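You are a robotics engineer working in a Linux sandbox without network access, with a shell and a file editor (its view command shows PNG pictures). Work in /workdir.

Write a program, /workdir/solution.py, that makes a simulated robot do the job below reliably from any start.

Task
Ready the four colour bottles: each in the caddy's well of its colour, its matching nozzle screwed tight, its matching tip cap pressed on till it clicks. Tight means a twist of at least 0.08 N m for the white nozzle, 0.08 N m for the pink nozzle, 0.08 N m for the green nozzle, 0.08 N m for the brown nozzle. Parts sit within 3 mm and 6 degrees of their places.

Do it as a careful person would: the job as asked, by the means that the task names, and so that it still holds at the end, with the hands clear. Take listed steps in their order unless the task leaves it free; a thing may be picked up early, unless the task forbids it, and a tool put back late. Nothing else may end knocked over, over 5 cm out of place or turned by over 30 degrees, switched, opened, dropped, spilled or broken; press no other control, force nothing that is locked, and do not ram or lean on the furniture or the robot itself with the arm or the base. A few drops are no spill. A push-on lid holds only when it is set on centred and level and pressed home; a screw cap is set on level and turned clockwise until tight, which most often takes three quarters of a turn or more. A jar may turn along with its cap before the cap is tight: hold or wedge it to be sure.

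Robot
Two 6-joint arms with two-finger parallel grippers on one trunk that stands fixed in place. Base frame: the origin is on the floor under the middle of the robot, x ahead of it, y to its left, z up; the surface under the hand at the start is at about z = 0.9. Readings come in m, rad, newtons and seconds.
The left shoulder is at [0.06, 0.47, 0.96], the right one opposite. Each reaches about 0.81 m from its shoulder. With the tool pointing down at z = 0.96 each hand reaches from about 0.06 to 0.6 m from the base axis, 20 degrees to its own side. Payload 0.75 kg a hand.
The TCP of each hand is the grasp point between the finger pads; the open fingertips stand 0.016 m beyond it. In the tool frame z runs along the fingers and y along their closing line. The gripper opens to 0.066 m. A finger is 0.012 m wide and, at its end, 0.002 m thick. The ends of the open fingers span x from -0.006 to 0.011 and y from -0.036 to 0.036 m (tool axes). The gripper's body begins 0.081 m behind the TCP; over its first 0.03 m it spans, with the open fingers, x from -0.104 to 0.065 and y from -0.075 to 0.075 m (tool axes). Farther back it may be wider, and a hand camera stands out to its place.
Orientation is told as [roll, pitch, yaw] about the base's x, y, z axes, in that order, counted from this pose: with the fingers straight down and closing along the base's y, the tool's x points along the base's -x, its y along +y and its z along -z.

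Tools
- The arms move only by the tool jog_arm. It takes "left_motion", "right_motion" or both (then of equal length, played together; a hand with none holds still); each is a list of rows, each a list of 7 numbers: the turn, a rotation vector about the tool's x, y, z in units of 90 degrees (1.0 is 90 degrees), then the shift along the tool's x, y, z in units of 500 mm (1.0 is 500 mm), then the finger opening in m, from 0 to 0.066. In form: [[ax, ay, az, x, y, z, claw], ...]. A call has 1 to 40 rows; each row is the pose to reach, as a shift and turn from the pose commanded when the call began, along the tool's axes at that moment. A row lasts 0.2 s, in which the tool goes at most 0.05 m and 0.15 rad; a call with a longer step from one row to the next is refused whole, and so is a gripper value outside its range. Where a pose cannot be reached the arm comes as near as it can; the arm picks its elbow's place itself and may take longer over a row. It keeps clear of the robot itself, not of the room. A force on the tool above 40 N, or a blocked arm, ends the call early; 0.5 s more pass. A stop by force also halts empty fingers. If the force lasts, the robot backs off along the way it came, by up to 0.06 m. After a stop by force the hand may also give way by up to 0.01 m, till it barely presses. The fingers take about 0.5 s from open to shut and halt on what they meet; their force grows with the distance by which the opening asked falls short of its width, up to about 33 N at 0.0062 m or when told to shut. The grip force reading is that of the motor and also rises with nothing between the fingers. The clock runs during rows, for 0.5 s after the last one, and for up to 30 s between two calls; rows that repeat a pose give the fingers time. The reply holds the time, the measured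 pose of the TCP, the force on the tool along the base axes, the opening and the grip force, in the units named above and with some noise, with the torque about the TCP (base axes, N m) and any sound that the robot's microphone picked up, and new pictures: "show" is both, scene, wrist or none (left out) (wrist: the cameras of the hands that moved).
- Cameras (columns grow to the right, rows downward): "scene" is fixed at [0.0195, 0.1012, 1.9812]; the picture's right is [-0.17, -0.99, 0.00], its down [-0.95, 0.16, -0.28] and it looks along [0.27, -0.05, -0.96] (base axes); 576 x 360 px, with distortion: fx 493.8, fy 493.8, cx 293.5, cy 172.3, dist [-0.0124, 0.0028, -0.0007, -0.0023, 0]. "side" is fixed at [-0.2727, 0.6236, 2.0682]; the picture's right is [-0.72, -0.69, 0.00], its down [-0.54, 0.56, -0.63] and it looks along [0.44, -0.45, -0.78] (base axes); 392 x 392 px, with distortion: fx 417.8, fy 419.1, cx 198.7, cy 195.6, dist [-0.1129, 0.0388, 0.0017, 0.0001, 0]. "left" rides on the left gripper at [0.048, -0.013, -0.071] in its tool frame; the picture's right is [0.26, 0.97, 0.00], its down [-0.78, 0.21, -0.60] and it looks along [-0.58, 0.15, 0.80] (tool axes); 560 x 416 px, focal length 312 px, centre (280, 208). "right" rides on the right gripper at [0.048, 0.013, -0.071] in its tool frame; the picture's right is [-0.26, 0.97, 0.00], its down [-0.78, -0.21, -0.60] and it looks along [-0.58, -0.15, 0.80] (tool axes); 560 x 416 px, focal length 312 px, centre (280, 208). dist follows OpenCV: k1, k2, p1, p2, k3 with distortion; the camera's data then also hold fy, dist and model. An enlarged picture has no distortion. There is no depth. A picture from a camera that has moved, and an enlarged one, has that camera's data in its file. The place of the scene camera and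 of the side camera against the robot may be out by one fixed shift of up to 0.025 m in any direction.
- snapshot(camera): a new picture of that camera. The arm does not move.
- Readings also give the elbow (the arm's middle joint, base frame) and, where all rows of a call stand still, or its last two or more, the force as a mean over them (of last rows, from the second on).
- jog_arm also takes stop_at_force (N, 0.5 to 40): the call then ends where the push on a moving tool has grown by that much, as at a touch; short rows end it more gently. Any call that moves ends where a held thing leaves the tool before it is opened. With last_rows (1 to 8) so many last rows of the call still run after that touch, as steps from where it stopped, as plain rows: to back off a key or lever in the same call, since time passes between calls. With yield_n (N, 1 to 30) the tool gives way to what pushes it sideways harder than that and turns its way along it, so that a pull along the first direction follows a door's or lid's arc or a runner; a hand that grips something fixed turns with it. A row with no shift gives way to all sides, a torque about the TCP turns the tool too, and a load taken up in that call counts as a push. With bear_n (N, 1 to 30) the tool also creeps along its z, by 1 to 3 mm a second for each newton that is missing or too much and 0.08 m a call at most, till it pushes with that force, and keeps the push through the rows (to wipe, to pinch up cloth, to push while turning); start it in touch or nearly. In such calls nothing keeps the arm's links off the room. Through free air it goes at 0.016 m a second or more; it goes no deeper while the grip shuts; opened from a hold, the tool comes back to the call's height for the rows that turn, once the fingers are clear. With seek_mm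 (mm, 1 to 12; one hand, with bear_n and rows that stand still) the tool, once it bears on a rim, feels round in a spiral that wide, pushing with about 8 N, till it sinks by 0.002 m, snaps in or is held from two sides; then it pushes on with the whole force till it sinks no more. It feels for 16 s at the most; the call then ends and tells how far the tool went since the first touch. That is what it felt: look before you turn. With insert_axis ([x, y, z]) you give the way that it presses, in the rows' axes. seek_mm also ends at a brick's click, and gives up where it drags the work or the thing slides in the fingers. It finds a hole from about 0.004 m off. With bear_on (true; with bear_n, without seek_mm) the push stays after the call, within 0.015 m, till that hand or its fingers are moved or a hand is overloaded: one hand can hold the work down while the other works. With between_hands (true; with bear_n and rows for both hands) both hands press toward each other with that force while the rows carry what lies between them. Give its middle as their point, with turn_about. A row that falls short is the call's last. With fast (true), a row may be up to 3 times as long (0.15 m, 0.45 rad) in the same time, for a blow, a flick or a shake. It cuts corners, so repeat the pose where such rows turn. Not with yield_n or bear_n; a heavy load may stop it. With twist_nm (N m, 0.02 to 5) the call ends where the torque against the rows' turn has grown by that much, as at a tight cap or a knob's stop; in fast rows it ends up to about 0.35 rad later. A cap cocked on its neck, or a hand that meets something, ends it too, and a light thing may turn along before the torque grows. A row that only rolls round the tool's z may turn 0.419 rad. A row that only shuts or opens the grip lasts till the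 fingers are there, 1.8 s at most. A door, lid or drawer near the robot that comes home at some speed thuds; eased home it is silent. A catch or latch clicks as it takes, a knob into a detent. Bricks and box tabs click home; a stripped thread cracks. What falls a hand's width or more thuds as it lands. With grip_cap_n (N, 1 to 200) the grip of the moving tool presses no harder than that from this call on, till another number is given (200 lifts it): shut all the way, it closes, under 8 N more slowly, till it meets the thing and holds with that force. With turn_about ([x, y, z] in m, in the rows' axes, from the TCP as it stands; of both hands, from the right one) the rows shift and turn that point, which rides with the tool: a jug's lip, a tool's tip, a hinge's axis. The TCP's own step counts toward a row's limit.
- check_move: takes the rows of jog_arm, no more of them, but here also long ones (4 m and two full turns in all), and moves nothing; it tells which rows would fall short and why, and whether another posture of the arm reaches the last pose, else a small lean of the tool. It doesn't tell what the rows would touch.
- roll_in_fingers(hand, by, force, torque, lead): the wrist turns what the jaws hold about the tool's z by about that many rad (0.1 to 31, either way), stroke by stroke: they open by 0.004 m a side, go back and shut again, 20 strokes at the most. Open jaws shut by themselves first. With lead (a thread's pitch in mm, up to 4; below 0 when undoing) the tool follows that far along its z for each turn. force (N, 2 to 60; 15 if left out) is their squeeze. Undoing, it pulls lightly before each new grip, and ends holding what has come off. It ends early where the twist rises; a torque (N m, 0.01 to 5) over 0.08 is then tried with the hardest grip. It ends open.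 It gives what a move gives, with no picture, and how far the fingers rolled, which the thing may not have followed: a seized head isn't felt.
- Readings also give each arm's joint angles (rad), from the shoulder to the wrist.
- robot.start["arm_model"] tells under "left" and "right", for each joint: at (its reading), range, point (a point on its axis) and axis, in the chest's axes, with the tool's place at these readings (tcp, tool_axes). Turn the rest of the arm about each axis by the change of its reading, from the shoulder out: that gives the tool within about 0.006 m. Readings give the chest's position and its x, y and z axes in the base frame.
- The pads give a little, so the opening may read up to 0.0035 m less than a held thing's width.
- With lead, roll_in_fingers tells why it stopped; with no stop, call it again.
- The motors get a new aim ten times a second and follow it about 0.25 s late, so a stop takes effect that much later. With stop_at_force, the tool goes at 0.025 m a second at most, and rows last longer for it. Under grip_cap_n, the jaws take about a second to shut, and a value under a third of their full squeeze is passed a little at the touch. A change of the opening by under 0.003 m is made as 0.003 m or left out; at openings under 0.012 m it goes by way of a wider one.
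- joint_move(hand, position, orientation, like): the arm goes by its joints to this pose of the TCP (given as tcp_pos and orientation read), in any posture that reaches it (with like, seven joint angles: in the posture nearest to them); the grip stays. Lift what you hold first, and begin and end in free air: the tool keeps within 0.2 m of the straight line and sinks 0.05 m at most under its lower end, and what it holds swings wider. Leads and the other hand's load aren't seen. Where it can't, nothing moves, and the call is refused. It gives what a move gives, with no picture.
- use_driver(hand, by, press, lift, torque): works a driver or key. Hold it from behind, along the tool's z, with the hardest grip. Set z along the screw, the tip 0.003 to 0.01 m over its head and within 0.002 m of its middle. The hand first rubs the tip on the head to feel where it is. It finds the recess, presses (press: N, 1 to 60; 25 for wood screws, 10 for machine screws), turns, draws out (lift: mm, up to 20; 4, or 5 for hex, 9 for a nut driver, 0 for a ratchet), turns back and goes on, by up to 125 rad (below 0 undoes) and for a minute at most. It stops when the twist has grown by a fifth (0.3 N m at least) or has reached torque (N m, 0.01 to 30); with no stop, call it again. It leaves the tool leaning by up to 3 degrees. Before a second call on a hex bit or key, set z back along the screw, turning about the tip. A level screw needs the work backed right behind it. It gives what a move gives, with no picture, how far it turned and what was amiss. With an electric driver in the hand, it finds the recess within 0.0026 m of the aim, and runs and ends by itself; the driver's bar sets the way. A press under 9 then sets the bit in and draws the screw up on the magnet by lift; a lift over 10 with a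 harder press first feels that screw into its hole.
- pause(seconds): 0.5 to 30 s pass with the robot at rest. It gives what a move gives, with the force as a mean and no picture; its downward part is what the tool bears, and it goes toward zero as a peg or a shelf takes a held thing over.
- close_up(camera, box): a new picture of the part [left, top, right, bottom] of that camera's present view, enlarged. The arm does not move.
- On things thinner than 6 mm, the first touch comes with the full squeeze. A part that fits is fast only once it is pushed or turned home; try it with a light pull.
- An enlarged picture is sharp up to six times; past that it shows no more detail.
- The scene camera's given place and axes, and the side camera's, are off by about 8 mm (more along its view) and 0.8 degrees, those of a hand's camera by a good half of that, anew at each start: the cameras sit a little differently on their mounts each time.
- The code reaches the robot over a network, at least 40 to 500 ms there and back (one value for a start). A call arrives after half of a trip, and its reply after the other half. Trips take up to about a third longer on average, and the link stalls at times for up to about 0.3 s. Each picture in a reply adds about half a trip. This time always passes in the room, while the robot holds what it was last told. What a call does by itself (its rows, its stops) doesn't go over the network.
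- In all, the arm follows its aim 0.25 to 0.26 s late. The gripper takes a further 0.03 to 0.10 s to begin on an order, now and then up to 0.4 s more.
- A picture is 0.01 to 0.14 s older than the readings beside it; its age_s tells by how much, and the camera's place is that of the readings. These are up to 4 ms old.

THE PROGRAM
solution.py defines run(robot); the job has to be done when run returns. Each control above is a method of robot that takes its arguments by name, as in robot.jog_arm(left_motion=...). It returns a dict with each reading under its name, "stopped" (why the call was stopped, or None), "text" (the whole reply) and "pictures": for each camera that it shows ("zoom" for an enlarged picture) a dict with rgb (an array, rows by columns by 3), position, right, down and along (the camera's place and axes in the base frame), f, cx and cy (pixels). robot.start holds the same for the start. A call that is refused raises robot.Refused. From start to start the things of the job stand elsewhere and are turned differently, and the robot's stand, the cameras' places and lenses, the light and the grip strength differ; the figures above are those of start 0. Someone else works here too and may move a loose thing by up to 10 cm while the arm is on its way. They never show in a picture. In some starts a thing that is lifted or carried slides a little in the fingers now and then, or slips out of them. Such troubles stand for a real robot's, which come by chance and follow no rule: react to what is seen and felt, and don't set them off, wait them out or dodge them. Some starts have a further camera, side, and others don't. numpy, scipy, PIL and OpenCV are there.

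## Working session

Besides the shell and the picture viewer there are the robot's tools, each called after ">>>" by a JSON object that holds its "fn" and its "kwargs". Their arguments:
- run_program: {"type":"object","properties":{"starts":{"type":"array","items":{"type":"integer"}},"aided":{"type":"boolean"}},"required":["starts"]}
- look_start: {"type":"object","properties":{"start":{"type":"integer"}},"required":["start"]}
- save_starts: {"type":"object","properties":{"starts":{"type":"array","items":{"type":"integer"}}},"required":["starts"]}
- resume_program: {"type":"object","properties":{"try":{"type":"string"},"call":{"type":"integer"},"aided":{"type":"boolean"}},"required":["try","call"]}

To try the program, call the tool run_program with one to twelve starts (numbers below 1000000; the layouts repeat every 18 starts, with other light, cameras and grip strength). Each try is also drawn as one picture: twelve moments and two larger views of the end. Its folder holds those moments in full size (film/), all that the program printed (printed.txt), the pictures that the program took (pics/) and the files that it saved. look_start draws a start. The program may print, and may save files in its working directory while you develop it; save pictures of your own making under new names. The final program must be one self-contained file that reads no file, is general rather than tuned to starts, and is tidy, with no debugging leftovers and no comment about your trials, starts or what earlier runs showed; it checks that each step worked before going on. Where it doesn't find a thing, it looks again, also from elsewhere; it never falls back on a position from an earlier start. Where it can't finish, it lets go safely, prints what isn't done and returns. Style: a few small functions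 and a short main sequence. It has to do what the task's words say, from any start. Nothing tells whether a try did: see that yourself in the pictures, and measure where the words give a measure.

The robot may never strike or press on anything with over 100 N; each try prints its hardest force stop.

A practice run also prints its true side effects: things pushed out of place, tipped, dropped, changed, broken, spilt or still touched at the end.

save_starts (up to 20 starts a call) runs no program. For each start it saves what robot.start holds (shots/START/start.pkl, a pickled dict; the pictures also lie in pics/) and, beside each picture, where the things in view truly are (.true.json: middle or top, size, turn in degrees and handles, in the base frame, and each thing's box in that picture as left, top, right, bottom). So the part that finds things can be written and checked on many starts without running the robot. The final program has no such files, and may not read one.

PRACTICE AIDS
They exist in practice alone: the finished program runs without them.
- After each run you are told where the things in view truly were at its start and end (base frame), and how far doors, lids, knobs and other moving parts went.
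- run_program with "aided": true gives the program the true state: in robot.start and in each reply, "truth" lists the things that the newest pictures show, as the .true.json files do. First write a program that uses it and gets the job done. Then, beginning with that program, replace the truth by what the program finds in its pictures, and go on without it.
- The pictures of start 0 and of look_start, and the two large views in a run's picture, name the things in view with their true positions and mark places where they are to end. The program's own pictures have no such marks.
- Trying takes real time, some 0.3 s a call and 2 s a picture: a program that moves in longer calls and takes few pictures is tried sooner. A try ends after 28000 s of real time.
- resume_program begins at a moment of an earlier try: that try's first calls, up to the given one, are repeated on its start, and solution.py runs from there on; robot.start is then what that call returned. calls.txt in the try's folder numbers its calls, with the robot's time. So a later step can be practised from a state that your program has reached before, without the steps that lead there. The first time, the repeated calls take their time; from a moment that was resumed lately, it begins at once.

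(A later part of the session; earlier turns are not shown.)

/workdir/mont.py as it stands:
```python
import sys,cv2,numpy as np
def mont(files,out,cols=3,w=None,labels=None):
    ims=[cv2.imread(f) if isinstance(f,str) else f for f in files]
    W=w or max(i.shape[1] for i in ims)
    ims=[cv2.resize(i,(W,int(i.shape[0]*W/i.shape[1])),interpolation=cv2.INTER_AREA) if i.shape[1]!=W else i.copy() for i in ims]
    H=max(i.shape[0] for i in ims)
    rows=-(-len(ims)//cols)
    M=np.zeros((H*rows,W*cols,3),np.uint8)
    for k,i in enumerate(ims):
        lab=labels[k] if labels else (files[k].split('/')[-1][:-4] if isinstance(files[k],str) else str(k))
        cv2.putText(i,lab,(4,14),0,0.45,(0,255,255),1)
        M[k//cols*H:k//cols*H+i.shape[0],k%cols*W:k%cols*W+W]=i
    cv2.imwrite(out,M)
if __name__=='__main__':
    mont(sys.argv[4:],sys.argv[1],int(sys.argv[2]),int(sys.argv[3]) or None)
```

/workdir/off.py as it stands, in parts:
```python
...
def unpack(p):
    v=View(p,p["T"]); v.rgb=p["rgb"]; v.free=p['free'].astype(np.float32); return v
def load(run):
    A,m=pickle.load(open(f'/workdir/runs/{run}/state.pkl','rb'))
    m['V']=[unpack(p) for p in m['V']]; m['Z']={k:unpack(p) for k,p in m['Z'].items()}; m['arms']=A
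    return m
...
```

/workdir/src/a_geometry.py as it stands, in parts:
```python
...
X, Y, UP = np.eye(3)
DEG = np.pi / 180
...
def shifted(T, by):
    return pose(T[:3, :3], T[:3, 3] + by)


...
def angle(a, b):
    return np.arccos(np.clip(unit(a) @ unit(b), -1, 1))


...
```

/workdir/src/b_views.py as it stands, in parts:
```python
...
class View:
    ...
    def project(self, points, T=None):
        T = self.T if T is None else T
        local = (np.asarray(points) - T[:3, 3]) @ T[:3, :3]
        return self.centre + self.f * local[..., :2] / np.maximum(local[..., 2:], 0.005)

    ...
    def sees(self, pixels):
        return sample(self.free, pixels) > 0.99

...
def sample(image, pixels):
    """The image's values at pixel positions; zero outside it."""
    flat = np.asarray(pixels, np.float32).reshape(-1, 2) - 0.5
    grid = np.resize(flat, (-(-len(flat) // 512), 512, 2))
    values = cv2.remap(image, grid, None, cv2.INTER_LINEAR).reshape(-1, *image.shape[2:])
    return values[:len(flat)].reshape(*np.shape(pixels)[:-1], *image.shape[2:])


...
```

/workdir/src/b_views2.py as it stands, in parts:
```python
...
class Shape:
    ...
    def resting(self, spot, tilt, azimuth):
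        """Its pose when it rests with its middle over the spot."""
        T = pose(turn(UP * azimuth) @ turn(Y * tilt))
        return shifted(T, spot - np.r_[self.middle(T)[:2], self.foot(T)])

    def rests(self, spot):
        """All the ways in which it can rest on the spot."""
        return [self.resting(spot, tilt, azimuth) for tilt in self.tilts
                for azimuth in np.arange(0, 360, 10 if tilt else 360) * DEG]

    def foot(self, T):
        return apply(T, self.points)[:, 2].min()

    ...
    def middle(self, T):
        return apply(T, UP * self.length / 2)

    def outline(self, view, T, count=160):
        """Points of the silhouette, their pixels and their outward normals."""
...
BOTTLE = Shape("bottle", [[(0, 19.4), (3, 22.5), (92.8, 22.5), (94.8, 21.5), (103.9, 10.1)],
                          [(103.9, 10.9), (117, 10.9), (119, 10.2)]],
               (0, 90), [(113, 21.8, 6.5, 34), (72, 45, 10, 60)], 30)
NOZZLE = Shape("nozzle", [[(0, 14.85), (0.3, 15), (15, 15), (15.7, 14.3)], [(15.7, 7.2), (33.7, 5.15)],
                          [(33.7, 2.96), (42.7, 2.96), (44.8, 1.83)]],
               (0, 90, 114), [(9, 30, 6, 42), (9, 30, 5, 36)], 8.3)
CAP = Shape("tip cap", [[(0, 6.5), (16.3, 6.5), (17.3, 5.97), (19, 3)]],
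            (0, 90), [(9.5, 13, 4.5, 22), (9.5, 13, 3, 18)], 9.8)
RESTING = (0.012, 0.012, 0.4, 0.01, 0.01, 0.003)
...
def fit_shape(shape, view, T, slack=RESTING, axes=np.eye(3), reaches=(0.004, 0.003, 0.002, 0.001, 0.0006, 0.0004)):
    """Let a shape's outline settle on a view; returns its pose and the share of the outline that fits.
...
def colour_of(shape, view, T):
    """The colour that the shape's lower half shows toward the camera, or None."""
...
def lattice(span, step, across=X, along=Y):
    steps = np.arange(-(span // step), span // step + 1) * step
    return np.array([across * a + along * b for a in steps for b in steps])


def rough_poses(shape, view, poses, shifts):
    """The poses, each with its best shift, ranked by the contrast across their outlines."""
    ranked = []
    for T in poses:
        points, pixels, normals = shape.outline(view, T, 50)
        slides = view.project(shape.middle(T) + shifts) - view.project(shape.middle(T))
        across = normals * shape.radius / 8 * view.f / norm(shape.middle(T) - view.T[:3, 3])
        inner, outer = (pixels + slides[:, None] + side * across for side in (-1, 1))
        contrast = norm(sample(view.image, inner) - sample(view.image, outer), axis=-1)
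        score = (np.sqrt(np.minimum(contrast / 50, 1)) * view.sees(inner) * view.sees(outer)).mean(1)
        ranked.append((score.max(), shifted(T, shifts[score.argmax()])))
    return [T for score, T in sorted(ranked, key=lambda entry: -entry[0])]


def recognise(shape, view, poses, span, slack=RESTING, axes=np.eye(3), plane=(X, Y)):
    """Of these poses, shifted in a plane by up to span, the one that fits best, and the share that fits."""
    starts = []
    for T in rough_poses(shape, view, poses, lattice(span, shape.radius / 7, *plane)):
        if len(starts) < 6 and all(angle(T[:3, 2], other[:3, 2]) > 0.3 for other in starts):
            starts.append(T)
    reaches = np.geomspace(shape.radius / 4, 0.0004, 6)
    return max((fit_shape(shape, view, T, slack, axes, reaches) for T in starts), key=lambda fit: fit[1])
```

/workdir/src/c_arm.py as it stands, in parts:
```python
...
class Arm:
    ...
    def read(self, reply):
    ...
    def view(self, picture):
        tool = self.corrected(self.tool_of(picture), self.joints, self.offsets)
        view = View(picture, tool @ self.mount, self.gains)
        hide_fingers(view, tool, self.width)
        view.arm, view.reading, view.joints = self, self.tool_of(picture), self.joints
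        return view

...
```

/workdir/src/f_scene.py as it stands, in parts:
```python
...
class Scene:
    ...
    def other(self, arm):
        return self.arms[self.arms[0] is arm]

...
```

View /workdir/start0/pics/000_scene.png

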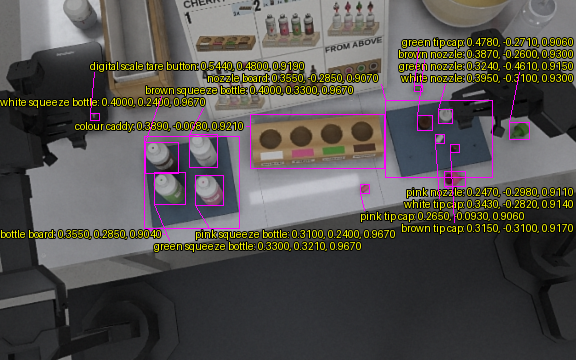

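```bash
cd /workdir && ls runs | tail -20 && ls runs/028_start0 | head -20 && sed -n 1,400p runs/028_start0/log.txt | cut -c1-200 | head -170
```

```text
024_start8
025_start12
025_start13
025_start7
025_start8
026_start12
027_start10
027_start11
027_start12
027_start13
027_start14
027_start3
027_start7
027_start8
028_start0
028_start8
029_start0
030_start0
031_start0
032_start0
calls.txt
clutter.png
d0084_inspect_bottle_None.jpg
d0087_inspect_bottle_brown.jpg
d0090_inspect_bottle_white.jpg
d0092_inspect_bottle_green.jpg
d0094_inspect_bottle_pink.jpg
d0096_inspect_bottle_white.jpg
d0099_inspect_nozzle_brown.jpg
d0101_inspect_nozzle_green.jpg
d0103_inspect_nozzle_pink.jpg
d0105_inspect_nozzle_white.jpg
d0107_inspect_tip_cap_brown.jpg
d0109_inspect_tip_cap_green.jpg
d0111_inspect_tip_cap_pink.jpg
d0113_inspect_tip_cap_white.jpg
d0116_observe_brown_bottle.jpg
d0124_hold_brown_bottle.jpg
d0128_hold_brown_bottle.jpg
d0138_observe_brown_bottle.jpg
   4     9    mount 1.00
   7    13    mount 0.92
  47   115  calibrated [0.2 0.2 0.2 0.3 0.2 0.2 0.2 0.3 0.3 0.3 0.3 0.2 0.3 0.2] [ 0.394 -0.01   0.942] [0.389, -0.008, 0.921] [array([0.957, 1.011, 1.037], dtype=float32), array([0.962, 1.013, 1.028]
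  47   115  == saved 
  84   197  inspect bottle None share 0.44 moved [11.9  2.8  1.5] 99.6deg 
  87   204  inspect bottle brown share 0.87 moved [-1.4  5.7 38. ] 89.7deg est-truth [ 6.6 -2.3  1.5] z0.9670 tilt 0/0
  90   209  inspect bottle white share 0.28 moved [-19.8  10.8   1.2] 99.9deg 
  92   212  inspect bottle green share 0.96 moved [ 4.5 -6.6 38.1] 89.6deg est-truth [ 6.5 -1.6  1.6] z0.9670 tilt 0/0
  94   216  inspect bottle pink share 0.92 moved [-3.7  0.3 37.4] 89.7deg est-truth [ 6.3 -1.7  0.9] z0.9670 tilt 0/0
  96   219  inspect bottle white share 0.97 moved [-1.6 -6.3 38.3] 89.6deg est-truth [ 6.4 -2.3  1.8] z0.9670 tilt 0/0
  99   227  inspect nozzle brown share 0.94 moved [-0.7  1.1  7.5] 90.0deg est-truth [ 4.3 -2.9  0.5] z0.9300 tilt 0/0
 101   232  inspect nozzle green share 0.99 moved [-5.2  9.6  1.3] 124.4deg est-truth [ 2.8 -3.4  1.3] z0.9150 tilt 90/90
 103   237  inspect nozzle pink share 0.93 moved [ -1.6 -11.3  -1.3] 80.6deg est-truth [ 3.4 -3.3  2.7] z0.9110 tilt 114/113
 105   241  inspect nozzle white share 1.00 moved [-0.1  0.7 10. ] 90.2deg est-truth [ 2.9 -3.3  3. ] z0.9300 tilt 0/0
 107   244  inspect tip cap brown share 1.00 moved [ 2.  -0.3  0.3] 90.0deg est-truth [ 5.  -2.3 -2.2] z0.9170 tilt 0/0
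 109   248  inspect tip cap green share 0.92 moved [ 1.2  1.9 -2.6] 83.2deg est-truth [ 5.2 -3.1 -2.1] z0.9060 tilt 90/90
 111   253  inspect tip cap pink share 0.99 moved [ 1.2 -2.9 -0.5] 126.4deg est-truth [ 4.2 -1.9 -0. ] z0.9060 tilt 90/90
 113   257  inspect tip cap white share 1.00 moved [ 1.4 -1.6  1.3] 37.1deg est-truth [ 4.4 -3.6  1.8] z0.9140 tilt 90/90
 113   257  == saved 
 113   257  plan brown bottle left lean 45 roll 0 None
 116   268  observe brown bottle share 0.87 moved [-0.3 -0.3 -1. ] 0.1deg est-truth [ 6.3 -2.6  0.4] z0.9670 tilt 0/0
 121   273  closed in [0.3 0.5 0.8] left p [ 405.8  332.7 1030.8] F [-0.1  0.8  0.9] M [0.04 0.07 0.01] w 33.0
 124   276  hold brown bottle share 0.88 moved [-0.3 -0.4 -1.7] 0.6deg est-truth [ 7.2 -3.1 -0.5] z0.9950 tilt 0/1
 128   288  hold brown bottle share 0.91 moved [ 0.   0.2 -1. ] 0.6deg est-truth [ 4.6 -3.5  0. ] z1.0230 tilt 1/1
 135   298  lowered -0.8 left p [ 388.1 -110.1 1035.9] F [ 3.3 -5.4  0.3] M [-0.01 -0.03 -0.01] w 21.7
 138   302  observe brown bottle share 0.82 moved [-0.9  0.5 -0.1] 0.2deg est-truth [ 4.1 -3.2  0.4] z0.9710 tilt 0/0
 138   302  == saved brownbottle
 138   302  plan green bottle left lean 30 roll 0 None
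 141   311  observe green bottle share 0.94 moved [ 0.2 -0.6 -0.6] 0.1deg est-truth [ 6.7 -2.3  1. ] z0.9670 tilt 0/0
 145   315  closed in [-0.2 -0.3  0.5] left p [ 333.9  319.6 1032. ] F [-1.1  0.1  0.5] M [0.03 0.03 0.01] w 32.7
 148   318  hold green bottle share 0.94 moved [-0.4  0.3 -0.7] 0.2deg est-truth [ 6.3 -2.4  0.6] z0.9950 tilt 0/0
 152   330  hold green bottle share 0.98 moved [ 0.2 -0.8 -0. ] 0.1deg est-truth [ 4.5 -3.5 -0.1] z1.0270 tilt 1/1
 161   341  lowered -0.0 left p [ 396.   -43.2 1035.7] F [ 3.7 -5.6  1.7] M [0.13 0.04 0.01] w 21.7
 164   344  observe green bottle share 0.87 moved [-0.7 -0.7  0.1] 0.2deg est-truth [ 4.4 -2.7  0.6] z0.9710 tilt 0/0
 164   344  == saved greenbottle
 164   344  plan pink bottle left lean 30 roll 0 None
 167   352  observe pink bottle share 0.90 moved [ 0.1 -0.5 -0.3] 0.0deg est-truth [ 6.4 -2.2  0.6] z0.9670 tilt 0/0
 174   360  closed in [ 0.8 -0.3  0.6] left p [ 315.2  239.1 1031.7] F [ 0.6 -0.2  0.7] M [ 0.01  0.01 -0.04] w 32.9
 177   362  hold pink bottle share 0.98 moved [-0.7  0.2  0.4] 0.4deg est-truth [ 6.5 -2.2 -0.3] z0.9950 tilt 0/0
 180   370  hold pink bottle share 0.98 moved [ 0.1  0.  -0.7] 0.1deg est-truth [ 4.6 -3.4  0.3] z1.0190 tilt 1/0
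 189   381  lowered 0.5 left p [ 402.8   22.8 1035.8] F [ 2.3 -2.6  2.4] M [ 0.1   0.06 -0.01] w 22.1
 192   384  observe pink bottle share 0.90 moved [-1.  -0.1  0.1] 0.2deg est-truth [ 5.3 -2.5  0.6] z0.9710 tilt 0/0
 192   384  == saved pinkbottle
 192   384  plan white bottle left lean 15 roll 0 None
 194   389  observe white bottle share 0.95 moved [-0.3 -0.3 -0.8] 0.1deg est-truth [ 6.  -2.6  1. ] z0.9670 tilt 0/0
 200   395  closed in [-0.1  0.5 -0. ] left p [ 405.8  237.8 1031.7] F [-2.7  1.  -1. ] M [ 0.04  0.   -0.01] w 33.0
 203   398  hold white bottle share 0.86 moved [-0.1 -0.3 -0.1] 0.5deg est-truth [ 6.6 -2.5  0.5] z0.9940 tilt 1/0
 205   403  hold white bottle share 0.94 moved [-0.4 -0.1 -0.3] 0.6deg est-truth [ 5.3 -2.7  0.3] z1.0180 tilt 1/1
 210   411  lowered 0.2 left p [ 411.2   90.1 1035.8] F [ 2.7 -3.7  1.9] M [ 0.11  0.08 -0.07] w 21.7
 213   414  observe white bottle share 0.98 moved [-0.9 -0.4  0.7] 0.3deg est-truth [ 5.4 -3.2  1.2] z0.9710 tilt 0/0
 213   414  == saved whitebottle
 213   414  plan brown nozzle right lean 0 roll 0 None
 218   428  observe brown nozzle share 0.97 moved [-0.2 -0.2  0.1] 0.1deg est-truth [ 4.1 -3.1  0.7] z0.9300 tilt 0/0
 223   433  closed in [ 0.4 -0.1  1.1] right p [ 390.8 -266.   928.6] F [0.4 0.6 0.6] M [-0.03 -0.02  0.  ] w 43.0
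 226   436  hold brown nozzle share 1.00 moved [ 0.1  0.4 -0.4] 0.6deg est-truth [ 4.5 -2.7  0.3] z0.9570 tilt 0/0
 230   449  hold brown nozzle share 1.00 moved [-0.3 -0.2  0.9] 0.6deg est-truth [ 3.8 -2.8  0.1] z1.0710 tilt 1/1
 231   449  observe brown bottle share 0.75 moved [ 0.8 -0.3 -0.2] 0.5deg est-truth [ 5.  -3.5  0.2] z0.9710 tilt 0/0
 234   454  lowered 0.7 right p [ 386.5 -113.3 1041.9] F [2.4 1.3 5.2] M [-0.17  0.    0.04] w 28.3
 237   457  observe brown nozzle share 1.00 moved [-0.1 -0.9  1. ] 0.3deg est-truth [ 4.4 -3.4  0.8] z1.0450 tilt 0/0
 237   457  stroke right lean 0 180
 239   462  observe brown nozzle share 0.97 moved [-0.5  0.1 -0.2] 0.1deg est-truth [ 3.9 -3.3  0.6] z1.0450 tilt 0/0
 246   470  closed in [-0.6 -0.1  0. ] right p [ 388.9 -110.5 1042.5] F [3.1 4.5 1.5] M [ 0.    0.07 -0.04] w 43.3
 249   481  push [ -0.  -3. -14.] off [ 0.2 -3.1 -1.4] [-0.2  0.7  0.4] right p [ 388.8 -119.2 1039.6] F [ 2.   5.8 11.2] M [0.07 0.04 0.06] w 28.8
 259   505  push [ -0.  -3. -14.] off [1.3 0.1 1.7] [0.5 0.2 0.6] right p [ 389.9 -116.1 1041.2] F [ 1.5  5.1 15.3] M [ 0.15 -0.13  0.02] w 29.0
 266   528  push [ -0.  -3. -14.] off [ 1.2 -1.9 -0.9] [-0.1  0.3  0.6] right p [ 389.7 -118.1 1037. ] F [-0.1  0.7  9.1] M [ 0.24 -0.23  0.1 ] w 28.8
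 273   549  push [ -0.  -3. -14.] off [ 1.8 -0.5  0.5] [0.1 0.3 0.7] right p [ 390.3 -116.7 1038.5] F [ 0.7  4.1 12.2] M [ 0.24 -0.15  0.11] w 29.0
 280   572  push [ -0.  -3. -14.] off [ 1.  -1.6 -1.2] [-0.1  0.3  0.6] right p [ 389.5 -117.7 1036.8] F [ 1.4  5.7 14.1] M [0.1  0.03 0.12] w 28.8
 287   586  observe brown nozzle share 1.00 moved [-0.1  0.   0. ] 0.2deg est-truth [ 4.  -3.3  0.1] z1.0410 tilt 0/0
 287   586  == saved brownnozzle
 287   586  plan green nozzle right lean 45 roll 1 None
 291   599  observe green nozzle share 0.96 moved [ 0.5  1.  -0.3] 0.5deg est-truth [ 3.2 -2.5  1. ] z0.9150 tilt 90/90
 299   607  closed in [-0.7 -0.3 -1.3] right p [ 329.9 -471.2  924.1] F [-1.8 -0.4  0.2] M [-0.02  0.04  0.02] w 42.8
 302   610  hold green nozzle share 0.96 moved [0.2 0.4 1.3] 0.4deg est-truth [ 3.5 -2.2  1. ] z0.9440 tilt 90/91
 306   622  hold green nozzle share 1.00 moved [-0.4  0.1 -0.1] 0.2deg est-truth [ 4.  -2.6  0.4] z1.0720 tilt 1/1
 307   622  observe green bottle share 0.60 moved [ 0.4 -0.4 -0.1] 0.0deg est-truth [ 4.4 -2.7  0.6] z0.9710 tilt 0/0
 311   627  lowered 0.2 right p [ 397.3  -53.1 1037. ] F [ 0.4 -1.3  3.4] M [-0.21  0.08  0.02] w 28.6
 314   630  observe green nozzle share 0.99 moved [0.9 0.7 0.1] 0.3deg est-truth [ 4.1 -2.9  0.3] z1.0450 tilt 0/0
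 314   630  stroke right lean 15 100
 317   640  observe green nozzle share 0.98 moved [-0.3 -0.4 -0.8] 0.1deg est-truth [ 3.8 -3.4 -0.4] z1.0450 tilt 0/0
 324   647  closed in [ 0.4 -0.3 -0.7] right p [ 397.2  -45.6 1041.2] F [4.8 5.3 1.8] M [-0.02  0.02 -0.05] w 42.8
 327   655  push [ -0.  -3. -14.] off [-0.5 -0.8 -0.4] [ 0.   0.6 -0.4] right p [ 396.5  -46.2 1040.6] F [-3.3 -0.3  8.6] M [0.36 0.   0.04] w 29.0
 336   673  push [ -0.  -3. -14.] off [ 0.9 -1.   0.7] [0.3 0.2 0.1] right p [ 397.9  -46.4 1040.9] F [-2.5 -0.7 13.9] M [0.22 0.06 0.05] w 28.8
 342   689  push [ -0.  -3. -14.] off [ 0.9 -1.1  1. ] [0.2 0.2 0.1] right p [ 397.9  -46.5 1040.4] F [-3.  -1.1 14.4] M [0.23 0.04 0.08] w 28.8
 348   704  push [ -0.  -3. -14.] off [ 2.2 -1.2  0.7] [ 0.3  0.1 -0.3] right p [ 399.2  -46.6 1039.3] F [-2.4 -0.4 13.3] M [0.24 0.1  0.07] w 28.6
 354   719  push [ -0.  -3. -14.] off [ 1.6 -1.4  0.7] [ 0.3  0.2 -0. ] right p [ 398.6  -46.8 1038.4] F [-2.7 -0.7 13.2] M [0.17 0.11 0.07] w 28.8
 360   734  push [ -0.  -3. -14.] off [ 2.4 -0.7  0.8] [ 0.1  0.1 -0.2] right p [ 399.4  -46.1 1038.2] F [-2.5 -0.6 13.6] M [0.29 0.05 0.13] w 28.8
 368   750  push [ -0.  -3. -14.] off [ 1.8 -0.9 -1.2] [-0.   0.6  0.1] right p [ 398.8  -46.3 1036.2] F [-1.5  1.6 12.2] M [0.19 0.   0.11] w 28.6
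 377   768  push [ -0.  -3. -14.] off [ 1.2 -1.  -1.8] [-0.2  0.4  0. ] right p [ 398.2  -46.4 1035.6] F [-2.2  1.5 11.4] M [ 0.21 -0.02  0.12] w 28.8
 383   778  observe green nozzle share 0.96 moved [ 0.1 -1.3  1. ] 0.2deg est-truth [ 4.  -3.8  0.1] z1.0410 tilt 0/0
 383   778  == saved greennozzle
 383   778  plan pink nozzle right lean 75 roll 0 None
 387   792  observe pink nozzle share 0.97 moved [ 0.7  0.2 -1.2] 0.4deg est-truth [ 4.1 -3.1  1.5] z0.9110 tilt 114/114
 392   797  closed in [ 0.1 -0.1  0.5] right p [ 251.2 -297.5  924.6] F [1.3 0.2 1.2] M [-0.01 -0.02  0.03] w 42.8
 395   800  hold pink nozzle share 0.91 moved [ 0.1  0.  -0.7] 0.6deg est-truth [ 3.9 -2.5  0.3] z0.9400 tilt 114/113
 400   817  hold pink nozzle share 0.86 moved [ 0.7  0.1 -0. ] 0.1deg est-truth [ 4.  -2.   0.7] z1.0710 tilt 1/1
 401   817  observe pink bottle share 0.33 moved [-3.6  0.6  0.3] 0.2deg est-truth [ 4.3 -2.5  0.6] z0.9710 tilt 0/0
 406   823  lowered 0.1 right p [ 392.3   22.6 1037.2] F [-0.5  0.   1.3] M [-0.05  0.11 -0.02] w 29.0
 409   826  observe pink nozzle share 0.88 moved [-1.  -0.2  0.1] 0.5deg est-truth [ 3.1 -2.6  0.4] z1.0450 tilt 0/0
 409   826  stroke left lean 30 130
 414   844  observe pink nozzle share 0.99 moved [ 0.2 -0.4  1. ] 0.4deg est-truth [ 3.3 -3.   1.4] z1.0450 tilt 0/1
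 425   856  closed in [ 0.7  0.1 -4.2] left p [ 400.8   21.7 1039.2] F [ 0.3 -0.7 -0.5] M [-0.03 -0.02 -0.06] w 42.8
 429   865  push [ -0.  -3. -14.] off [-1.2 -2.3  1.6] [ 0.2 -0.1  0.7] left p [ 402.9   22.1 1043.8] F [-0.4  5.7 11.9] M [-0.01  0.01  0.11] w 28.6
 439   887  push [ -0.  -3. -14.] off [ 0.7 -1.  -0.7] [ 0.2 -0.3  0.8] left p [ 404.7   23.3 1040.5] F [ 1.3  3.3 14.3] M [-0.04 -0.22  0.12] w 28.6
 447   906  push [ -0.  -3. -14.] off [-0.  -0.9  0.8] [ 0.2 -0.3  0.4] left p [ 404.    23.4 1040.8] F [ 0.5  5.4 14.5] M [ 0.04 -0.2   0.09] w 28.6
 454   924  push [ -0.  -3. -14.] off [ 0.7 -1.1  0.3] [ 0.3 -0.3  0.8] left p [ 404.7   23.2 1039.4] F [ 0.7  4.9 15.7] M [ 0.01 -0.2   0.12] w 28.8
 461   942  push [ -0.  -3. -14.] off [ 1.9 -0.5  0. ] [ 0.2 -0.3  0.9] left p [ 405.9   23.9 1038.9] F [ 0.6  5.  13.6] M [-0.1  -0.24  0.18] w 28.6
 469   961  push [ -0.  -3. -14.] off [ 1.4 -1.2  1. ] [ 0.1 -0.3  0.8] left p [ 405.4   23.2 1039.9] F [ 0.1  5.6 14.7] M [-0.07 -0.23  0.19] w 28.6
 476   973  observe pink nozzle share 1.00 moved [-0.1  0.  -0.4] 0.5deg est-truth [ 3.6 -2.9  0.5] z1.0410 tilt 0/1
 476   973  == saved pinknozzle
 476   973  plan white nozzle right lean 0 roll 1 [0.  0.  1.  0.3 0.  0.9]
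 481   992  observe white nozzle share 1.00 moved [ 1.1 -0.4 -1.2] 0.0deg est-truth [ 3.9 -3.7  1.8] z0.9300 tilt 0/0
 484   996  closed in [-0.2  0.1 -1.1] right p [ 396.4 -311.9  927.6] F [-0.5  0.   1.3] M [-0.08 -0.01  0.02] w 43.0
 487   999  hold white nozzle share 1.00 moved [-0.1 -0.6  2.1] 0.1deg est-truth [ 3.8 -3.4  0.6] z0.9560 tilt 1/1
 490  1008  hold white nozzle share 0.99 moved [-0.5  0.1 -1.4] 0.2deg est-truth [ 5.3 -3.   0.3] z0.9380 tilt 1/1
 494  1012  lowered 0.0 right p [297.6  -0.6 918.6] F [ 0.4 -0.5  6.4] M [-0.01  0.09  0.02] w 28.3
 496  1015  plan white nozzle left lean 15 roll 1 None
 501  1035  observe white nozzle share 0.97 moved [0.4 0.1 0.7] 0.0deg est-truth [ 5.4 -1.9  1.1] z0.9220 tilt 0/0
 511  1045  closed in [-0.4 -0.8  1.5] left p [294.7   0.9 920.4] F [ 0.4 -1.   1.9] M [ 0.05  0.06 -0.02] w 42.8
 514  1048  hold white nozzle share 0.97 moved [-0.2  0.  -1.5] 0.6deg est-truth [ 5.  -2.  -0.4] z0.9460 tilt 1/1
 516  1052  hold white nozzle share 1.00 moved [ 0.   0.1 -0.3] 0.1deg est-truth [ 5.  -2.7  0.8] z1.0690 tilt 1/0
 517  1052  observe white bottle share 1.00 moved [ 0.3 -0.3 -0.8] 0.0deg est-truth [ 5.7 -2.6  0.3] z0.9710 tilt 0/0
 522  1058  lowered 0.7 left p [ 405.4   89.8 1043.1] F [ 1.7 -2.4  6.1] M [ 0.24  0.17 -0.02] w 28.8
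 525  1061  observe white nozzle share 0.87 moved [ 0.1 -0.   0.9] 0.3deg est-truth [ 5.6 -2.4  0.9] z1.0450 tilt 0/0
 525  1061  stroke left lean 15 150
 528  1070  observe white nozzle share 0.94 moved [-0.2 -0.6  0.5] 0.4deg est-truth [ 5.3 -3.   1.3] z1.0450 tilt 0/0
 537  1079  closed in [-0.1  0.3 -0.9] left p [ 410.5   89.4 1042.7] F [ 4.4 -5.5  2.1] M [0.02 0.01 0.  ] w 42.8
 540  1089  push [ -0.  -3. -14.] off [-0.6 -0.6 -0.3] [ 0.2 -0.6  0.2] left p [ 409.7   88.3 1042.1] F [-1.6  4.5  8.7] M [-0.05 -0.14  0.08] w 28.8
 550  1111  push [ -0.  -3. -14.] off [-1.4 -2.2  2.9] [-0.1 -0.6  0.2] left p [ 409.    86.7 1044. ] F [-0.9  5.2 16.2] M [ 0.13 -0.03  0.06] w 29.0
 557  1131  push [ -0.  -3. -14.] off [ 0.6 -1.   1.1] [ 0.3 -0.4  0.1] left p [ 410.9   87.9 1041. ] F [-1.1  7.1 14.7] M [ 0.09 -0.11  0.07] w 29.0
 566  1152  push [ -0.  -3. -14.] off [-0.2 -1.2  0.5] [ 0.1 -0.6  0.6] left p [ 410.2   87.7 1039.6] F [-1.  4. 15.] M [ 0.03 -0.12  0.18] w 29.0
 573  1172  push [ -0.  -3. -14.] off [ 0.4 -1.4 -0.4] [ 0.2 -0.5  0.6] left p [ 410.7   87.5 1038.7] F [ 0.6  4.4 13.7] M [-0.05 -0.18  0.13] w 28.8
 580  1185  observe white nozzle share 0.93 moved [-0.4 -0.2  0.1] 0.2deg est-truth [ 5.1 -3.2  0.9] z1.0410 tilt 0/0
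 580  1185  == saved whitenozzle
 580  1185  plan brown tip cap right lean 15 roll 0 None
 584  1198  observe brown tip cap share 1.00 moved [-1.1 -0.2  1.9] 0.1deg est-truth [ 3.9 -2.6 -0.2] z0.9170 tilt 0/0
 589  1204  closed in [ 0.7 -0.  -0.6] right p [ 319.5 -312.8  928.3] F [ 2.3  2.  -0.6] M [ 0.   -0.01 -0.01] w 22.3
 592  1207  hold brown tip cap share 0.89 moved [ 0.6  1.9 -0.4] 4.5deg est-truth [ 4.8 -1.  -1.8] z0.9460 tilt 0/5
 594  1212  hold brown tip cap share 0.97 moved [-1.2 -1.3  2.1] 2.5deg est-truth [ 4.  -2.2 -0.7] z1.0920 tilt 5/3
 595  1212  observe brown nozzle share 0.95 moved [-0.  -0.2  0.1] 0.2deg est-truth [ 4.  -2.5  0.2] z1.0410 tilt 0/0
 598  1216  lowered -0.2 right p [ 388.8 -113.9 1073.4] F [1.5 2.9 5.2] M [-0.09  0.03  0.02] w 11.8
 599  1218    push [-0. -0. -8.] off [-0.4 -0.1 -0.3] [-0.2 -0.1  0. ] right p [ 388.4 -113.9 1073.1] F [-0.2 -0.6  9.5] M [-0.05  0.03  0.01] w 11.8
 600  1219    push [ -0.  -0. -14.] off [-0.2 -0.2 -0.6] [-0.2  0.  -0. ] right p [ 388.6 -114.1 1072.8] F [ 0.2  0.1 15.7] M [ 0.02 -0.08 -0.03] w 11.8
 601  1220    !! jog_arm None heard: snap
 601  1220    push [ -0.  -0. -20.] off [ 0.1 -0.4 -1.4] [-0.2  0.  -0.1] right p [ 388.9 -114.2 1072. ] F [ 1.6  0.4 23.3] M [-0.09  0.03 -0.04] w 11.8
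 602  1221  pressed True right p [ 389.  -114.2 1072.1] F [-1.6 -0.6  4.4] M [ 0.01  0.05 -0.01] w 11.8
 605  1224  observe brown tip cap share 0.92 moved [ 0.3  0.5 -1.8] 0.1deg est-truth [ 4.2 -2.  -0.5] z1.0620 tilt 0/0
 605  1224  == saved browntip cap
 605  1224  plan green tip cap right lean 90 roll 1 None
 607  1229  observe green tip cap share 1.00 moved [-1.6 -0.4  2.4] 0.2deg est-truth [ 3.6 -3.5  0.3] z0.9060 tilt 90/90
 611  1234  closed in [-0.3 -0.3 -0.3] right p [ 482.2 -272.   917.7] F [-1.1  0.1  1.1] M [-0.06  0.05  0.  ] w 22.9
 614  1237  hold green tip cap share 1.00 moved [-0.4  0.2  1.6] 1.0deg est-truth [ 4.  -3.7  0.6] z0.9300 tilt 89/90
 617  1247  hold green tip cap share 1.00 moved [-0.1  0.4  0.6] 3.6deg est-truth [ 3.4 -2.4  0.9] z1.0870 tilt 0/4
 618  1247  observe green nozzle share 0.98 moved [-0.4  0.6  0.7] 0.1deg est-truth [ 3.6 -2.2  0.8] z1.0410 tilt 0/0
 627  1257  lowered 5.7 right p [ 386.7  -44.9 1066.7] F [0.6 1.5 1. ] M [-0.04 -0.04 -0.01] w 11.8
 630  1259  hold green tip cap share 0.93 moved [ 0.6  0.  -0.5] 3.0deg est-truth [ 3.6 -2.8  0. ] z1.0920 tilt 3/3
 631  1259  observe green nozzle share 0.97 moved [-0.1  0.1 -0.2] 0.1deg est-truth [ 3.4 -2.1  0.7] z1.0410 tilt 0/0
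 636  1266  lowered 0.1 right p [ 386.2  -43.8 1060.8] F [-0.1  0.9  0.9] M [-0.02  0.01 -0.03] w 11.8
 637  1267    push [-0. -0. -8.] off [ 0.   0.4 -0.5] [-0.6 -0.5  0.3] right p [ 386.2  -43.4 1060.3] F [ 1.6  2.8 10.2] M [-0.05 -0.12 -0.07] w 11.8
 638  1268    !! jog_arm None heard: snap
 638  1268    push [ -0.  -0. -14.] off [ 0.2  0.7 -1.6] [-0.6 -0.3  0.5] right p [ 386.4  -43.2 1059.1] F [ 1.2  1.4 15.7] M [-0.03 -0.15 -0.06] w 11.8
 639  1269  pressed True right p [ 386.4  -42.7 1059.3] F [0.6 1.4 3.2] M [ 0.08  0.05 -0.07] w 11.8
 642  1272  observe green tip cap share 0.99 moved [-0.3  0.1 -1.2] 0.1deg est-truth [ 3.1 -2.1  0.6] z1.0620 tilt 0/0
 642  1272  == saved greentip cap
 642  1272  plan pink tip cap right lean 90 roll 0 None
 646  1285  observe pink tip cap share 1.00 moved [ 0.1 -0.2 -0.4] 0.3deg est-truth [ 4.3 -2.1 -0.4] z0.9060 tilt 90/90
 648  1288  closed in [ 0.  -0.1 -0.1] right p [270.7 -97.8 917.3] F [-0.2  0.3  1.2] M [-0.05 -0.01  0.03] w 22.8
 651  1291  hold pink tip cap share 0.99 moved [-0.1  0.1  1. ] 0.2deg est-truth [ 4.3 -2.  -0.3] z0.9300 tilt 90/89
 654  1300  hold pink tip cap share 1.00 moved [ 0.2  0.1 -0. ] 0.4deg est-truth [ 4.5 -2.8  0.5] z1.0890 tilt 0/0
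 655  1300  observe pink nozzle share 1.00 moved [-0.1  0.4 -0.5] 0.1deg est-truth [ 4.5 -2.5 -0. ] z1.0410 tilt 0/0
 662  1308  lowered 0.5 right p [ 391.5   21.5 1066.5] F [-0.8  1.   1.2] M [0.   0.05 0.06] w 11.8
```

```bash
cd /workdir && cat dev/x3.py && cat dev/an16.py && cat off.py && cat runs/028_start8/log.txt | cut -c1-200
```

```text
def run(robot):
    scene = Scene(Spy(robot)); restore(scene, '/workdir/runs/028_start0/s0113.pkl')
    R, L = scene.arms; out = []
    P = np.array([.28, .13, 1.13])
    L.follow([L.tool_at(q) for q in route(L, L.posture, L.reach(pose(leaning(0, 0), P)), 1.2)])
    T = R.vantages(np.array([.28, -.2, 1.2]), P + UP * .09)[0]
    R.follow([R.tool_at(q) for q in route(R, R.posture, R.reach(T), 1.2)])
    for roll, w in ((0, .066), (0, .02), (-90, .066), (-90, .02), (90, .02), (-45, .02)):
        L.opening = w; L.glide(pose(leaning(0, 0, roll * DEG), P)); L.glide(pose(leaning(0, 0, roll * DEG), P))
        v = R.zoom(P + UP * .08 + np.r_[np.eye(3), -np.eye(3)] * .115); out.append((pack(v), L.tool, L.width))
    pickle.dump(out, open('hand.pkl', 'wb'))
import sys,time,warnings; sys.path.insert(0,'/workdir'); warnings.simplefilter('ignore')
from off import *
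L=pickle.load(open('layouts.pkl','rb'))
class Rb: start=pickle.load(open('shots/0/start.pkl','rb'))
def scene_of(l):
    sc=Scene(Rb); c=l['colour caddy']; sc.caddy=caddy_pose(*c['centre'][:2],c['yaw']*DEG)
    for n in ('bottle board','nozzle board'):
        if n not in l: continue
        b=l[n]; loc=(GRID-np.r_[b['centre'][:2],0])@turn(UP*b['yaw']*DEG); sc.boards|=((abs(loc[...,0])<b['size'][0]/2)&(abs(loc[...,1])<b['size'][1]/2)).astype(np.uint8)
    loc=apply(inv(sc.caddy),GRID)
    cl=((GRID[...,0]>apply(sc.caddy,CADDY_BOX)[:,0].max()+.025)&(abs(GRID[...,1]-c['centre'][1])<.22)).astype(np.uint8)
    d=cv2.distanceTransform(1-cl,cv2.DIST_L2,5)*CELL; ins=cv2.distanceTransform(cl,cv2.DIST_L2,5)*CELL
    sc.clutter=d,TABLE+np.minimum(.28,1.5*ins)
    for (sh,col),p in sc.parts.items():
        t=l[col+' '+('squeeze bottle' if sh is BOTTLE else sh.name)]; cc=np.array(t['centre'])
        p.T=sh.resting(np.r_[cc[:2],sc.floor(cc)],t['tilt']*DEG,azimuth_of(P[k,t['name']][:3,2]) if (k,t['name']) in P else rng.uniform(0,6.3))
    return sc
P=pickle.load(open('poses.pkl','rb'))
rng=np.random.default_rng(1)
for k in map(int,sys.argv[1:]):
    sc=scene_of(L[k]); out=[]; t0=time.time()
    for sh in (BOTTLE,NOZZLE,CAP):
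        for col in (COLOURS[::-1]):
            p=sc.parts[sh,col]; o=col[0]+sh.name[0]+':'
            for _ in range(3):
                try: arm,h,rest=plan(sc,p)
                except Trouble as e: o+='FAIL'; break
                goal=sc.place_of(p) if rest is None else rest
                o+='%s%d(%.0f,%.0f)'%(arm.side[0] if h.cost<2.4 else arm.side[0].upper(),h.lean/DEG+.5,best_way(sc,arm,p,p.T,h)[0],best_way(sc,arm,p,goal,h)[0])
                p.T=goal
                if rest is None: break
                o+='>' if rest[2,2]>.9 else '>~'
            p.T=sc.place_of(p); p.seated=True; out.append(o)
    print(k,' '.join(out),round(time.time()-t0),flush=True)
import glob,pickle,sys,json
src=''.join(open(f).read() for f in sorted(glob.glob('/workdir/src/[a-y]_*.py')))
exec(compile(src,'lib','exec'))
np.set_printoptions(precision=4, suppress=True, linewidth=220)
from mont import mont
def log(*a): pass
def unpack(p):
    v=View(p,p["T"]); v.rgb=p["rgb"]; v.free=p['free'].astype(np.float32); return v
def load(run):
    A,m=pickle.load(open(f'/workdir/runs/{run}/state.pkl','rb'))
    m['V']=[unpack(p) for p in m['V']]; m['Z']={k:unpack(p) for k,p in m['Z'].items()}; m['arms']=A
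    return m
def bgr(im): return np.clip(im,0,255).astype(np.uint8)[...,::-1].copy()
def drawn(view, items, text=''):
    im = bgr(view.rgb)
    for shape, T in items:
        for q in np.clip(shape.outline(view, T)[1], -9, 2000): cv2.circle(im, (int(q[0] * 4) - 2, int(q[1] * 4) - 2), 6, (0, 255, 255), -1, cv2.LINE_AA, 2)
    cv2.putText(im,text,(4,400),0,1,(0,0,255),2)
    return im
SH={'bottle':BOTTLE,'nozzle':NOZZLE,'cap':CAP}
   4     9    mount 0.95
   7    13    mount 0.96
  47   116  calibrated [0.2 0.3 0.2 0.3 0.3 0.3 0.3 0.3 0.4 0.3 0.4 0.3 0.3 0.3] [ 0.436 -0.053  0.942] [0.434, -0.048, 0.921] [array([0.986, 1.012, 1.002], dtype=float32), array([0.994, 1.01 , 0.995]
  47   116  == saved 
  84   201  inspect bottle None share 0.44 moved [10.4  3.   3.3] 99.6deg 
  87   208  inspect bottle None share 0.57 moved [-17.7  29.   -0.7] 9.6deg 
  90   214  inspect bottle None share 0.46 moved [-18.3   1.5  -1.9] 80.5deg 
  93   220  inspect bottle green share 0.95 moved [ 2.3  5.8 38.6] 89.3deg est-truth [ 4.3 -4.2  2.1] z0.9670 tilt 0/1
  95   223  inspect bottle pink share 0.94 moved [-0.7 -0.4 37.7] 89.4deg est-truth [ 3.3 -4.4  1.2] z0.9670 tilt 0/1
  97   226  inspect bottle white share 0.94 moved [-6.2 -3.9 38.4] 89.3deg est-truth [ 3.8 -4.9  1.9] z0.9670 tilt 0/1
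 100   236  inspect nozzle brown share 0.93 moved [-0.8  0.3  7.7] 90.2deg est-truth [ 0.2 -5.7  0.7] z0.9300 tilt 0/0
 102   239  inspect nozzle green share 0.95 moved [ -5.8 -10.5   1.4] 104.7deg est-truth [-0.8 -6.5  1.4] z0.9150 tilt 90/90
 104   244  inspect nozzle pink share 0.85 moved [-8.8  6.6 -2.6] 143.4deg est-truth [-0.8 -4.4  1.4] z0.9110 tilt 114/114
 106   248  inspect nozzle white share 0.93 moved [ 0.3 -0.   9.4] 90.3deg est-truth [-0.7 -6.   2.4] z0.9300 tilt 0/0
 109   256  inspect tip cap white share 0.66 moved [ 1.9  4.1 -0. ] 78.5deg est-truth [ 54.9 642.1   0.5] z0.9140 tilt 90/90
 112   262  inspect tip cap brown share 0.99 moved [ 1.7  2.8 -3.2] 129.0deg est-truth [ 0.7 -5.2 -2.7] z0.9140 tilt 90/90
 114   266  inspect tip cap green share 0.99 moved [ 2.1  0.7 -2.8] 80.9deg est-truth [ 0.1 -7.3 -2.3] z0.9060 tilt 90/89
 116   272  inspect tip cap pink share 0.93 moved [ 0.8 -1.3 -0.7] 142.1deg est-truth [-0.2 -5.3 -0.2] z0.9060 tilt 90/90
 116   272  == saved 
 181   416  Traceback (most recent call last):
  File "solution.py", line 1434, in run
    step(scene, scene.parts[shape, colour]); mark(scene, colour + shape.name)
    ~~~~^^^^^^^^^^^^^^^^^^^^^^^^^^^^^^^^^^^
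  File "solution.py", line 1334, in ready_bottle
    seat(scene, part)
    ~~~~^^^^^^^^^^^^^
  File "solution.py", line 1270, in seat
    arm, hold = bring(scene, part)
                ~~~~~^^^^^^^^^^^^^
  File "solution.py", line 1258, in bring
    find(scene, part)
    ~~~~^^^^^^^^^^^^^
  File "solution.py", line 1146, in find
    raise Trouble(f"the {part} was not found")
<run_path>.Trouble: the brown bottle was not found
```

```bash
cd /workdir && ls runs/028_start8/*.jpg | head -30 && python3 mont.py v/a.jpg 4 360 runs/028_start8/d0084* runs/028_start8/d0087* runs/028_start8/d0090* runs/028_start8/d0109* runs/028_start0/d0084* runs/028_start0/d0087* runs/028_start0/d0090* runs/028_start0/d0096*; cat mont.py
```

```text
runs/028_start8/d0084_inspect_bottle_None.jpg
runs/028_start8/d0087_inspect_bottle_None.jpg
runs/028_start8/d0090_inspect_bottle_None.jpg
runs/028_start8/d0093_inspect_bottle_green.jpg
runs/028_start8/d0095_inspect_bottle_pink.jpg
runs/028_start8/d0097_inspect_bottle_white.jpg
runs/028_start8/d0100_inspect_nozzle_brown.jpg
runs/028_start8/d0102_inspect_nozzle_green.jpg
runs/028_start8/d0104_inspect_nozzle_pink.jpg
runs/028_start8/d0106_inspect_nozzle_white.jpg
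runs/028_start8/d0109_inspect_tip_cap_white.jpg
runs/028_start8/d0112_inspect_tip_cap_brown.jpg
runs/028_start8/d0114_inspect_tip_cap_green.jpg
runs/028_start8/d0116_inspect_tip_cap_pink.jpg
import sys,cv2,numpy as np
def mont(files,out,cols=3,w=None,labels=None):
    ims=[cv2.imread(f) if isinstance(f,str) else f for f in files]
    W=w or max(i.shape[1] for i in ims)
    ims=[cv2.resize(i,(W,int(i.shape[0]*W/i.shape[1])),interpolation=cv2.INTER_AREA) if i.shape[1]!=W else i.copy() for i in ims]
    H=max(i.shape[0] for i in ims)
    rows=-(-len(ims)//cols)
    M=np.zeros((H*rows,W*cols,3),np.uint8)
    for k,i in enumerate(ims):
        lab=labels[k] if labels else (files[k].split('/')[-1][:-4] if isinstance(files[k],str) else str(k))
        cv2.putText(i,lab,(4,14),0,0.45,(0,255,255),1)
        M[k//cols*H:k//cols*H+i.shape[0],k%cols*W:k%cols*W+W]=i
    cv2.imwrite(out,M)
if __name__=='__main__':
    mont(sys.argv[4:],sys.argv[1],int(sys.argv[2]),int(sys.argv[3]) or None)
```

View /workdir/v/a.jpg

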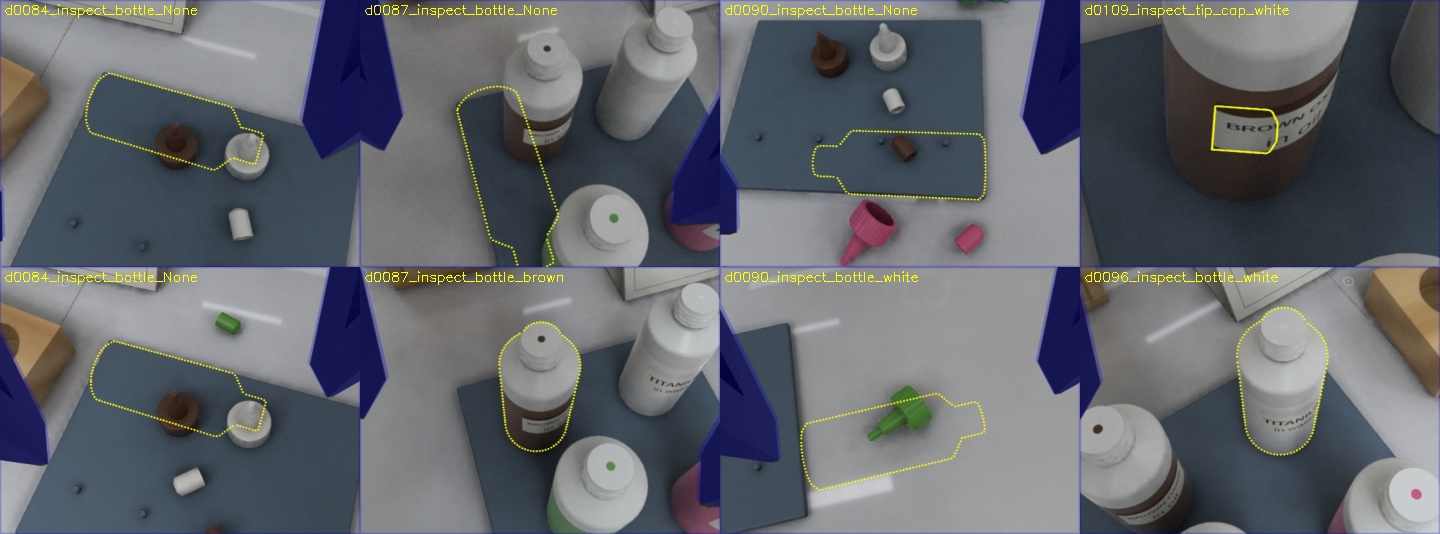

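```bash
cd /workdir && python3 - <<'E'
import re
p='src/b_views2.py'; s=open(p).read()
old=s[s.index('def rough_poses'):]
new='''def rough_poses(shape, view, poses, shifts):
    """The poses, each at its best few shifts, ranked by the contrast across their outlines."""
    ranked = []
    for T in poses:
        points, pixels, normals = shape.outline(view, T, 50)
        slides = view.project(shape.middle(T) + shifts) - view.project(shape.middle(T))
        across = normals * shape.radius / 8 * view.f / norm(shape.middle(T) - view.T[:3, 3])
        inner, outer = (pixels + slides[:, None] + side * across for side in (-1, 1))
        contrast = norm(sample(view.image, inner) - sample(view.image, outer), axis=-1)
        score = (np.sqrt(np.minimum(contrast / 50, 1)) * view.sees(inner) * view.sees(outer)).mean(1)
        for _ in range(1 + 3 // len(poses)):
            ranked.append((score.max(), shifted(T, shifts[score.argmax()])))
            score[norm(shifts - shifts[score.argmax()], axis=1) < shape.radius / 3] = 0
    return [T for score, T in sorted(ranked, key=lambda entry: -entry[0])]


def recognise(shape, view, poses, span, slack=RESTING, axes=np.eye(3), plane=(X, Y)):
    """Of these poses, shifted in a plane by up to span, the one that fits best, and the share that fits."""
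    starts = []
    for T in rough_poses(shape, view, poses, lattice(span, shape.radius / 7, *plane)):
        if len(starts) < 5 and all(len(poses) == 1 or angle(T[:3, 2], other[:3, 2]) > 0.3 for other in starts):
            starts.append(T)
    reaches = np.geomspace(shape.radius / 4, 0.0004, 6)
    return best_fit(fit_shape(shape, view, T, slack, axes, reaches) for T in starts)


def best_fit(fits):
    return max(fits, key=lambda fit: fit[1])


def recognise_resting(shape, view, spot, span):
    """The best fit of a shape that rests, in any of its ways, within span of a spot."""
    return best_fit(recognise(shape, view, [shape.resting(spot, tilt, azimuth * DEG)
                                            for azimuth in range(0, 360, 10 if tilt else 360)], span)
                    for tilt in shape.tilts)
'''
s=s.replace(old,new)
old=s[s.index('    def rests(self'):s.index('    def foot(self')]
s=s.replace(old,'')
open(p,'w').write(s)
E
cat > dev/an17.py <<'E'
import sys,time,warnings; sys.path.insert(0,'/workdir'); warnings.simplefilter('ignore')
from off import *
import re,os
S={'bottle':BOTTLE,'nozzle':NOZZLE,'tip cap':CAP}
for run in sys.argv[1:]:
    for f in sorted(glob.glob(f'runs/{run}/d*_inspect*')):
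        n=f.split('/')[-1][1:5]; name,p,T,T2,q,a=pickle.load(open(f'runs/{run}/f{n}.pkl','rb')); sh=S[name]
        v=unpack(p); v.image=p['rgb'].astype(np.float32)
        spot=np.r_[sh.middle(T)[:2],sh.foot(T)]; t0=time.time()
        T3,q3=recognise_resting(sh,v,spot,sh.radius+.008)
        print(run,n,name,'%.2f -> %.2f'%(q,q3),colour_of(sh,v,T3),round(angle(T3[:3,2],UP)/DEG),'%.1fs'%(time.time()-t0))
E
python3 dev/an17.py 028_start8 028_start0
```

```text
028_start8 0084 bottle 0.44 -> 0.45 None 90 0.2s
028_start8 0087 bottle 0.57 -> 0.88 brown 1 0.2s
028_start8 0090 bottle 0.46 -> 0.39 None 90 0.2s
028_start8 0093 bottle 0.95 -> 0.96 green 1 0.2s
028_start8 0095 bottle 0.94 -> 0.96 pink 1 0.2s
028_start8 0097 bottle 0.94 -> 0.95 white 1 0.2s
028_start8 0100 nozzle 0.93 -> 0.93 brown 0 0.4s
028_start8 0102 nozzle 0.95 -> 0.93 green 90 0.4s
028_start8 0104 nozzle 0.85 -> 0.85 pink 114 0.4s
028_start8 0106 nozzle 0.93 -> 0.94 white 0 0.4s
028_start8 0109 tip cap 0.66 -> 0.69 white 90 0.3s
028_start8 0112 tip cap 0.99 -> 1.00 brown 90 0.3s
028_start8 0114 tip cap 0.99 -> 0.99 green 89 0.3s
028_start8 0116 tip cap 0.93 -> 0.93 pink 90 0.3s
028_start0 0084 bottle 0.44 -> 0.40 brown 90 0.2s
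028_start0 0087 bottle 0.87 -> 0.88 brown 0 0.2s
028_start0 0090 bottle 0.28 -> 0.28 white 90 0.2s
028_start0 0092 bottle 0.96 -> 0.96 green 0 0.2s
028_start0 0094 bottle 0.92 -> 0.93 pink 0 0.2s
028_start0 0096 bottle 0.97 -> 0.97 white 0 0.2s
028_start0 0099 nozzle 0.94 -> 0.93 brown 0 0.4s
028_start0 0101 nozzle 0.99 -> 0.98 green 90 0.4s
028_start0 0103 nozzle 0.93 -> 0.92 pink 113 0.4s
028_start0 0105 nozzle 1.00 -> 1.00 white 0 0.4s
028_start0 0107 tip cap 1.00 -> 0.99 brown 0 0.3s
028_start0 0109 tip cap 0.92 -> 0.94 green 90 0.3s
028_start0 0111 tip cap 0.99 -> 0.99 pink 90 0.3s
028_start0 0113 tip cap 1.00 -> 1.00 white 90 0.3s
```

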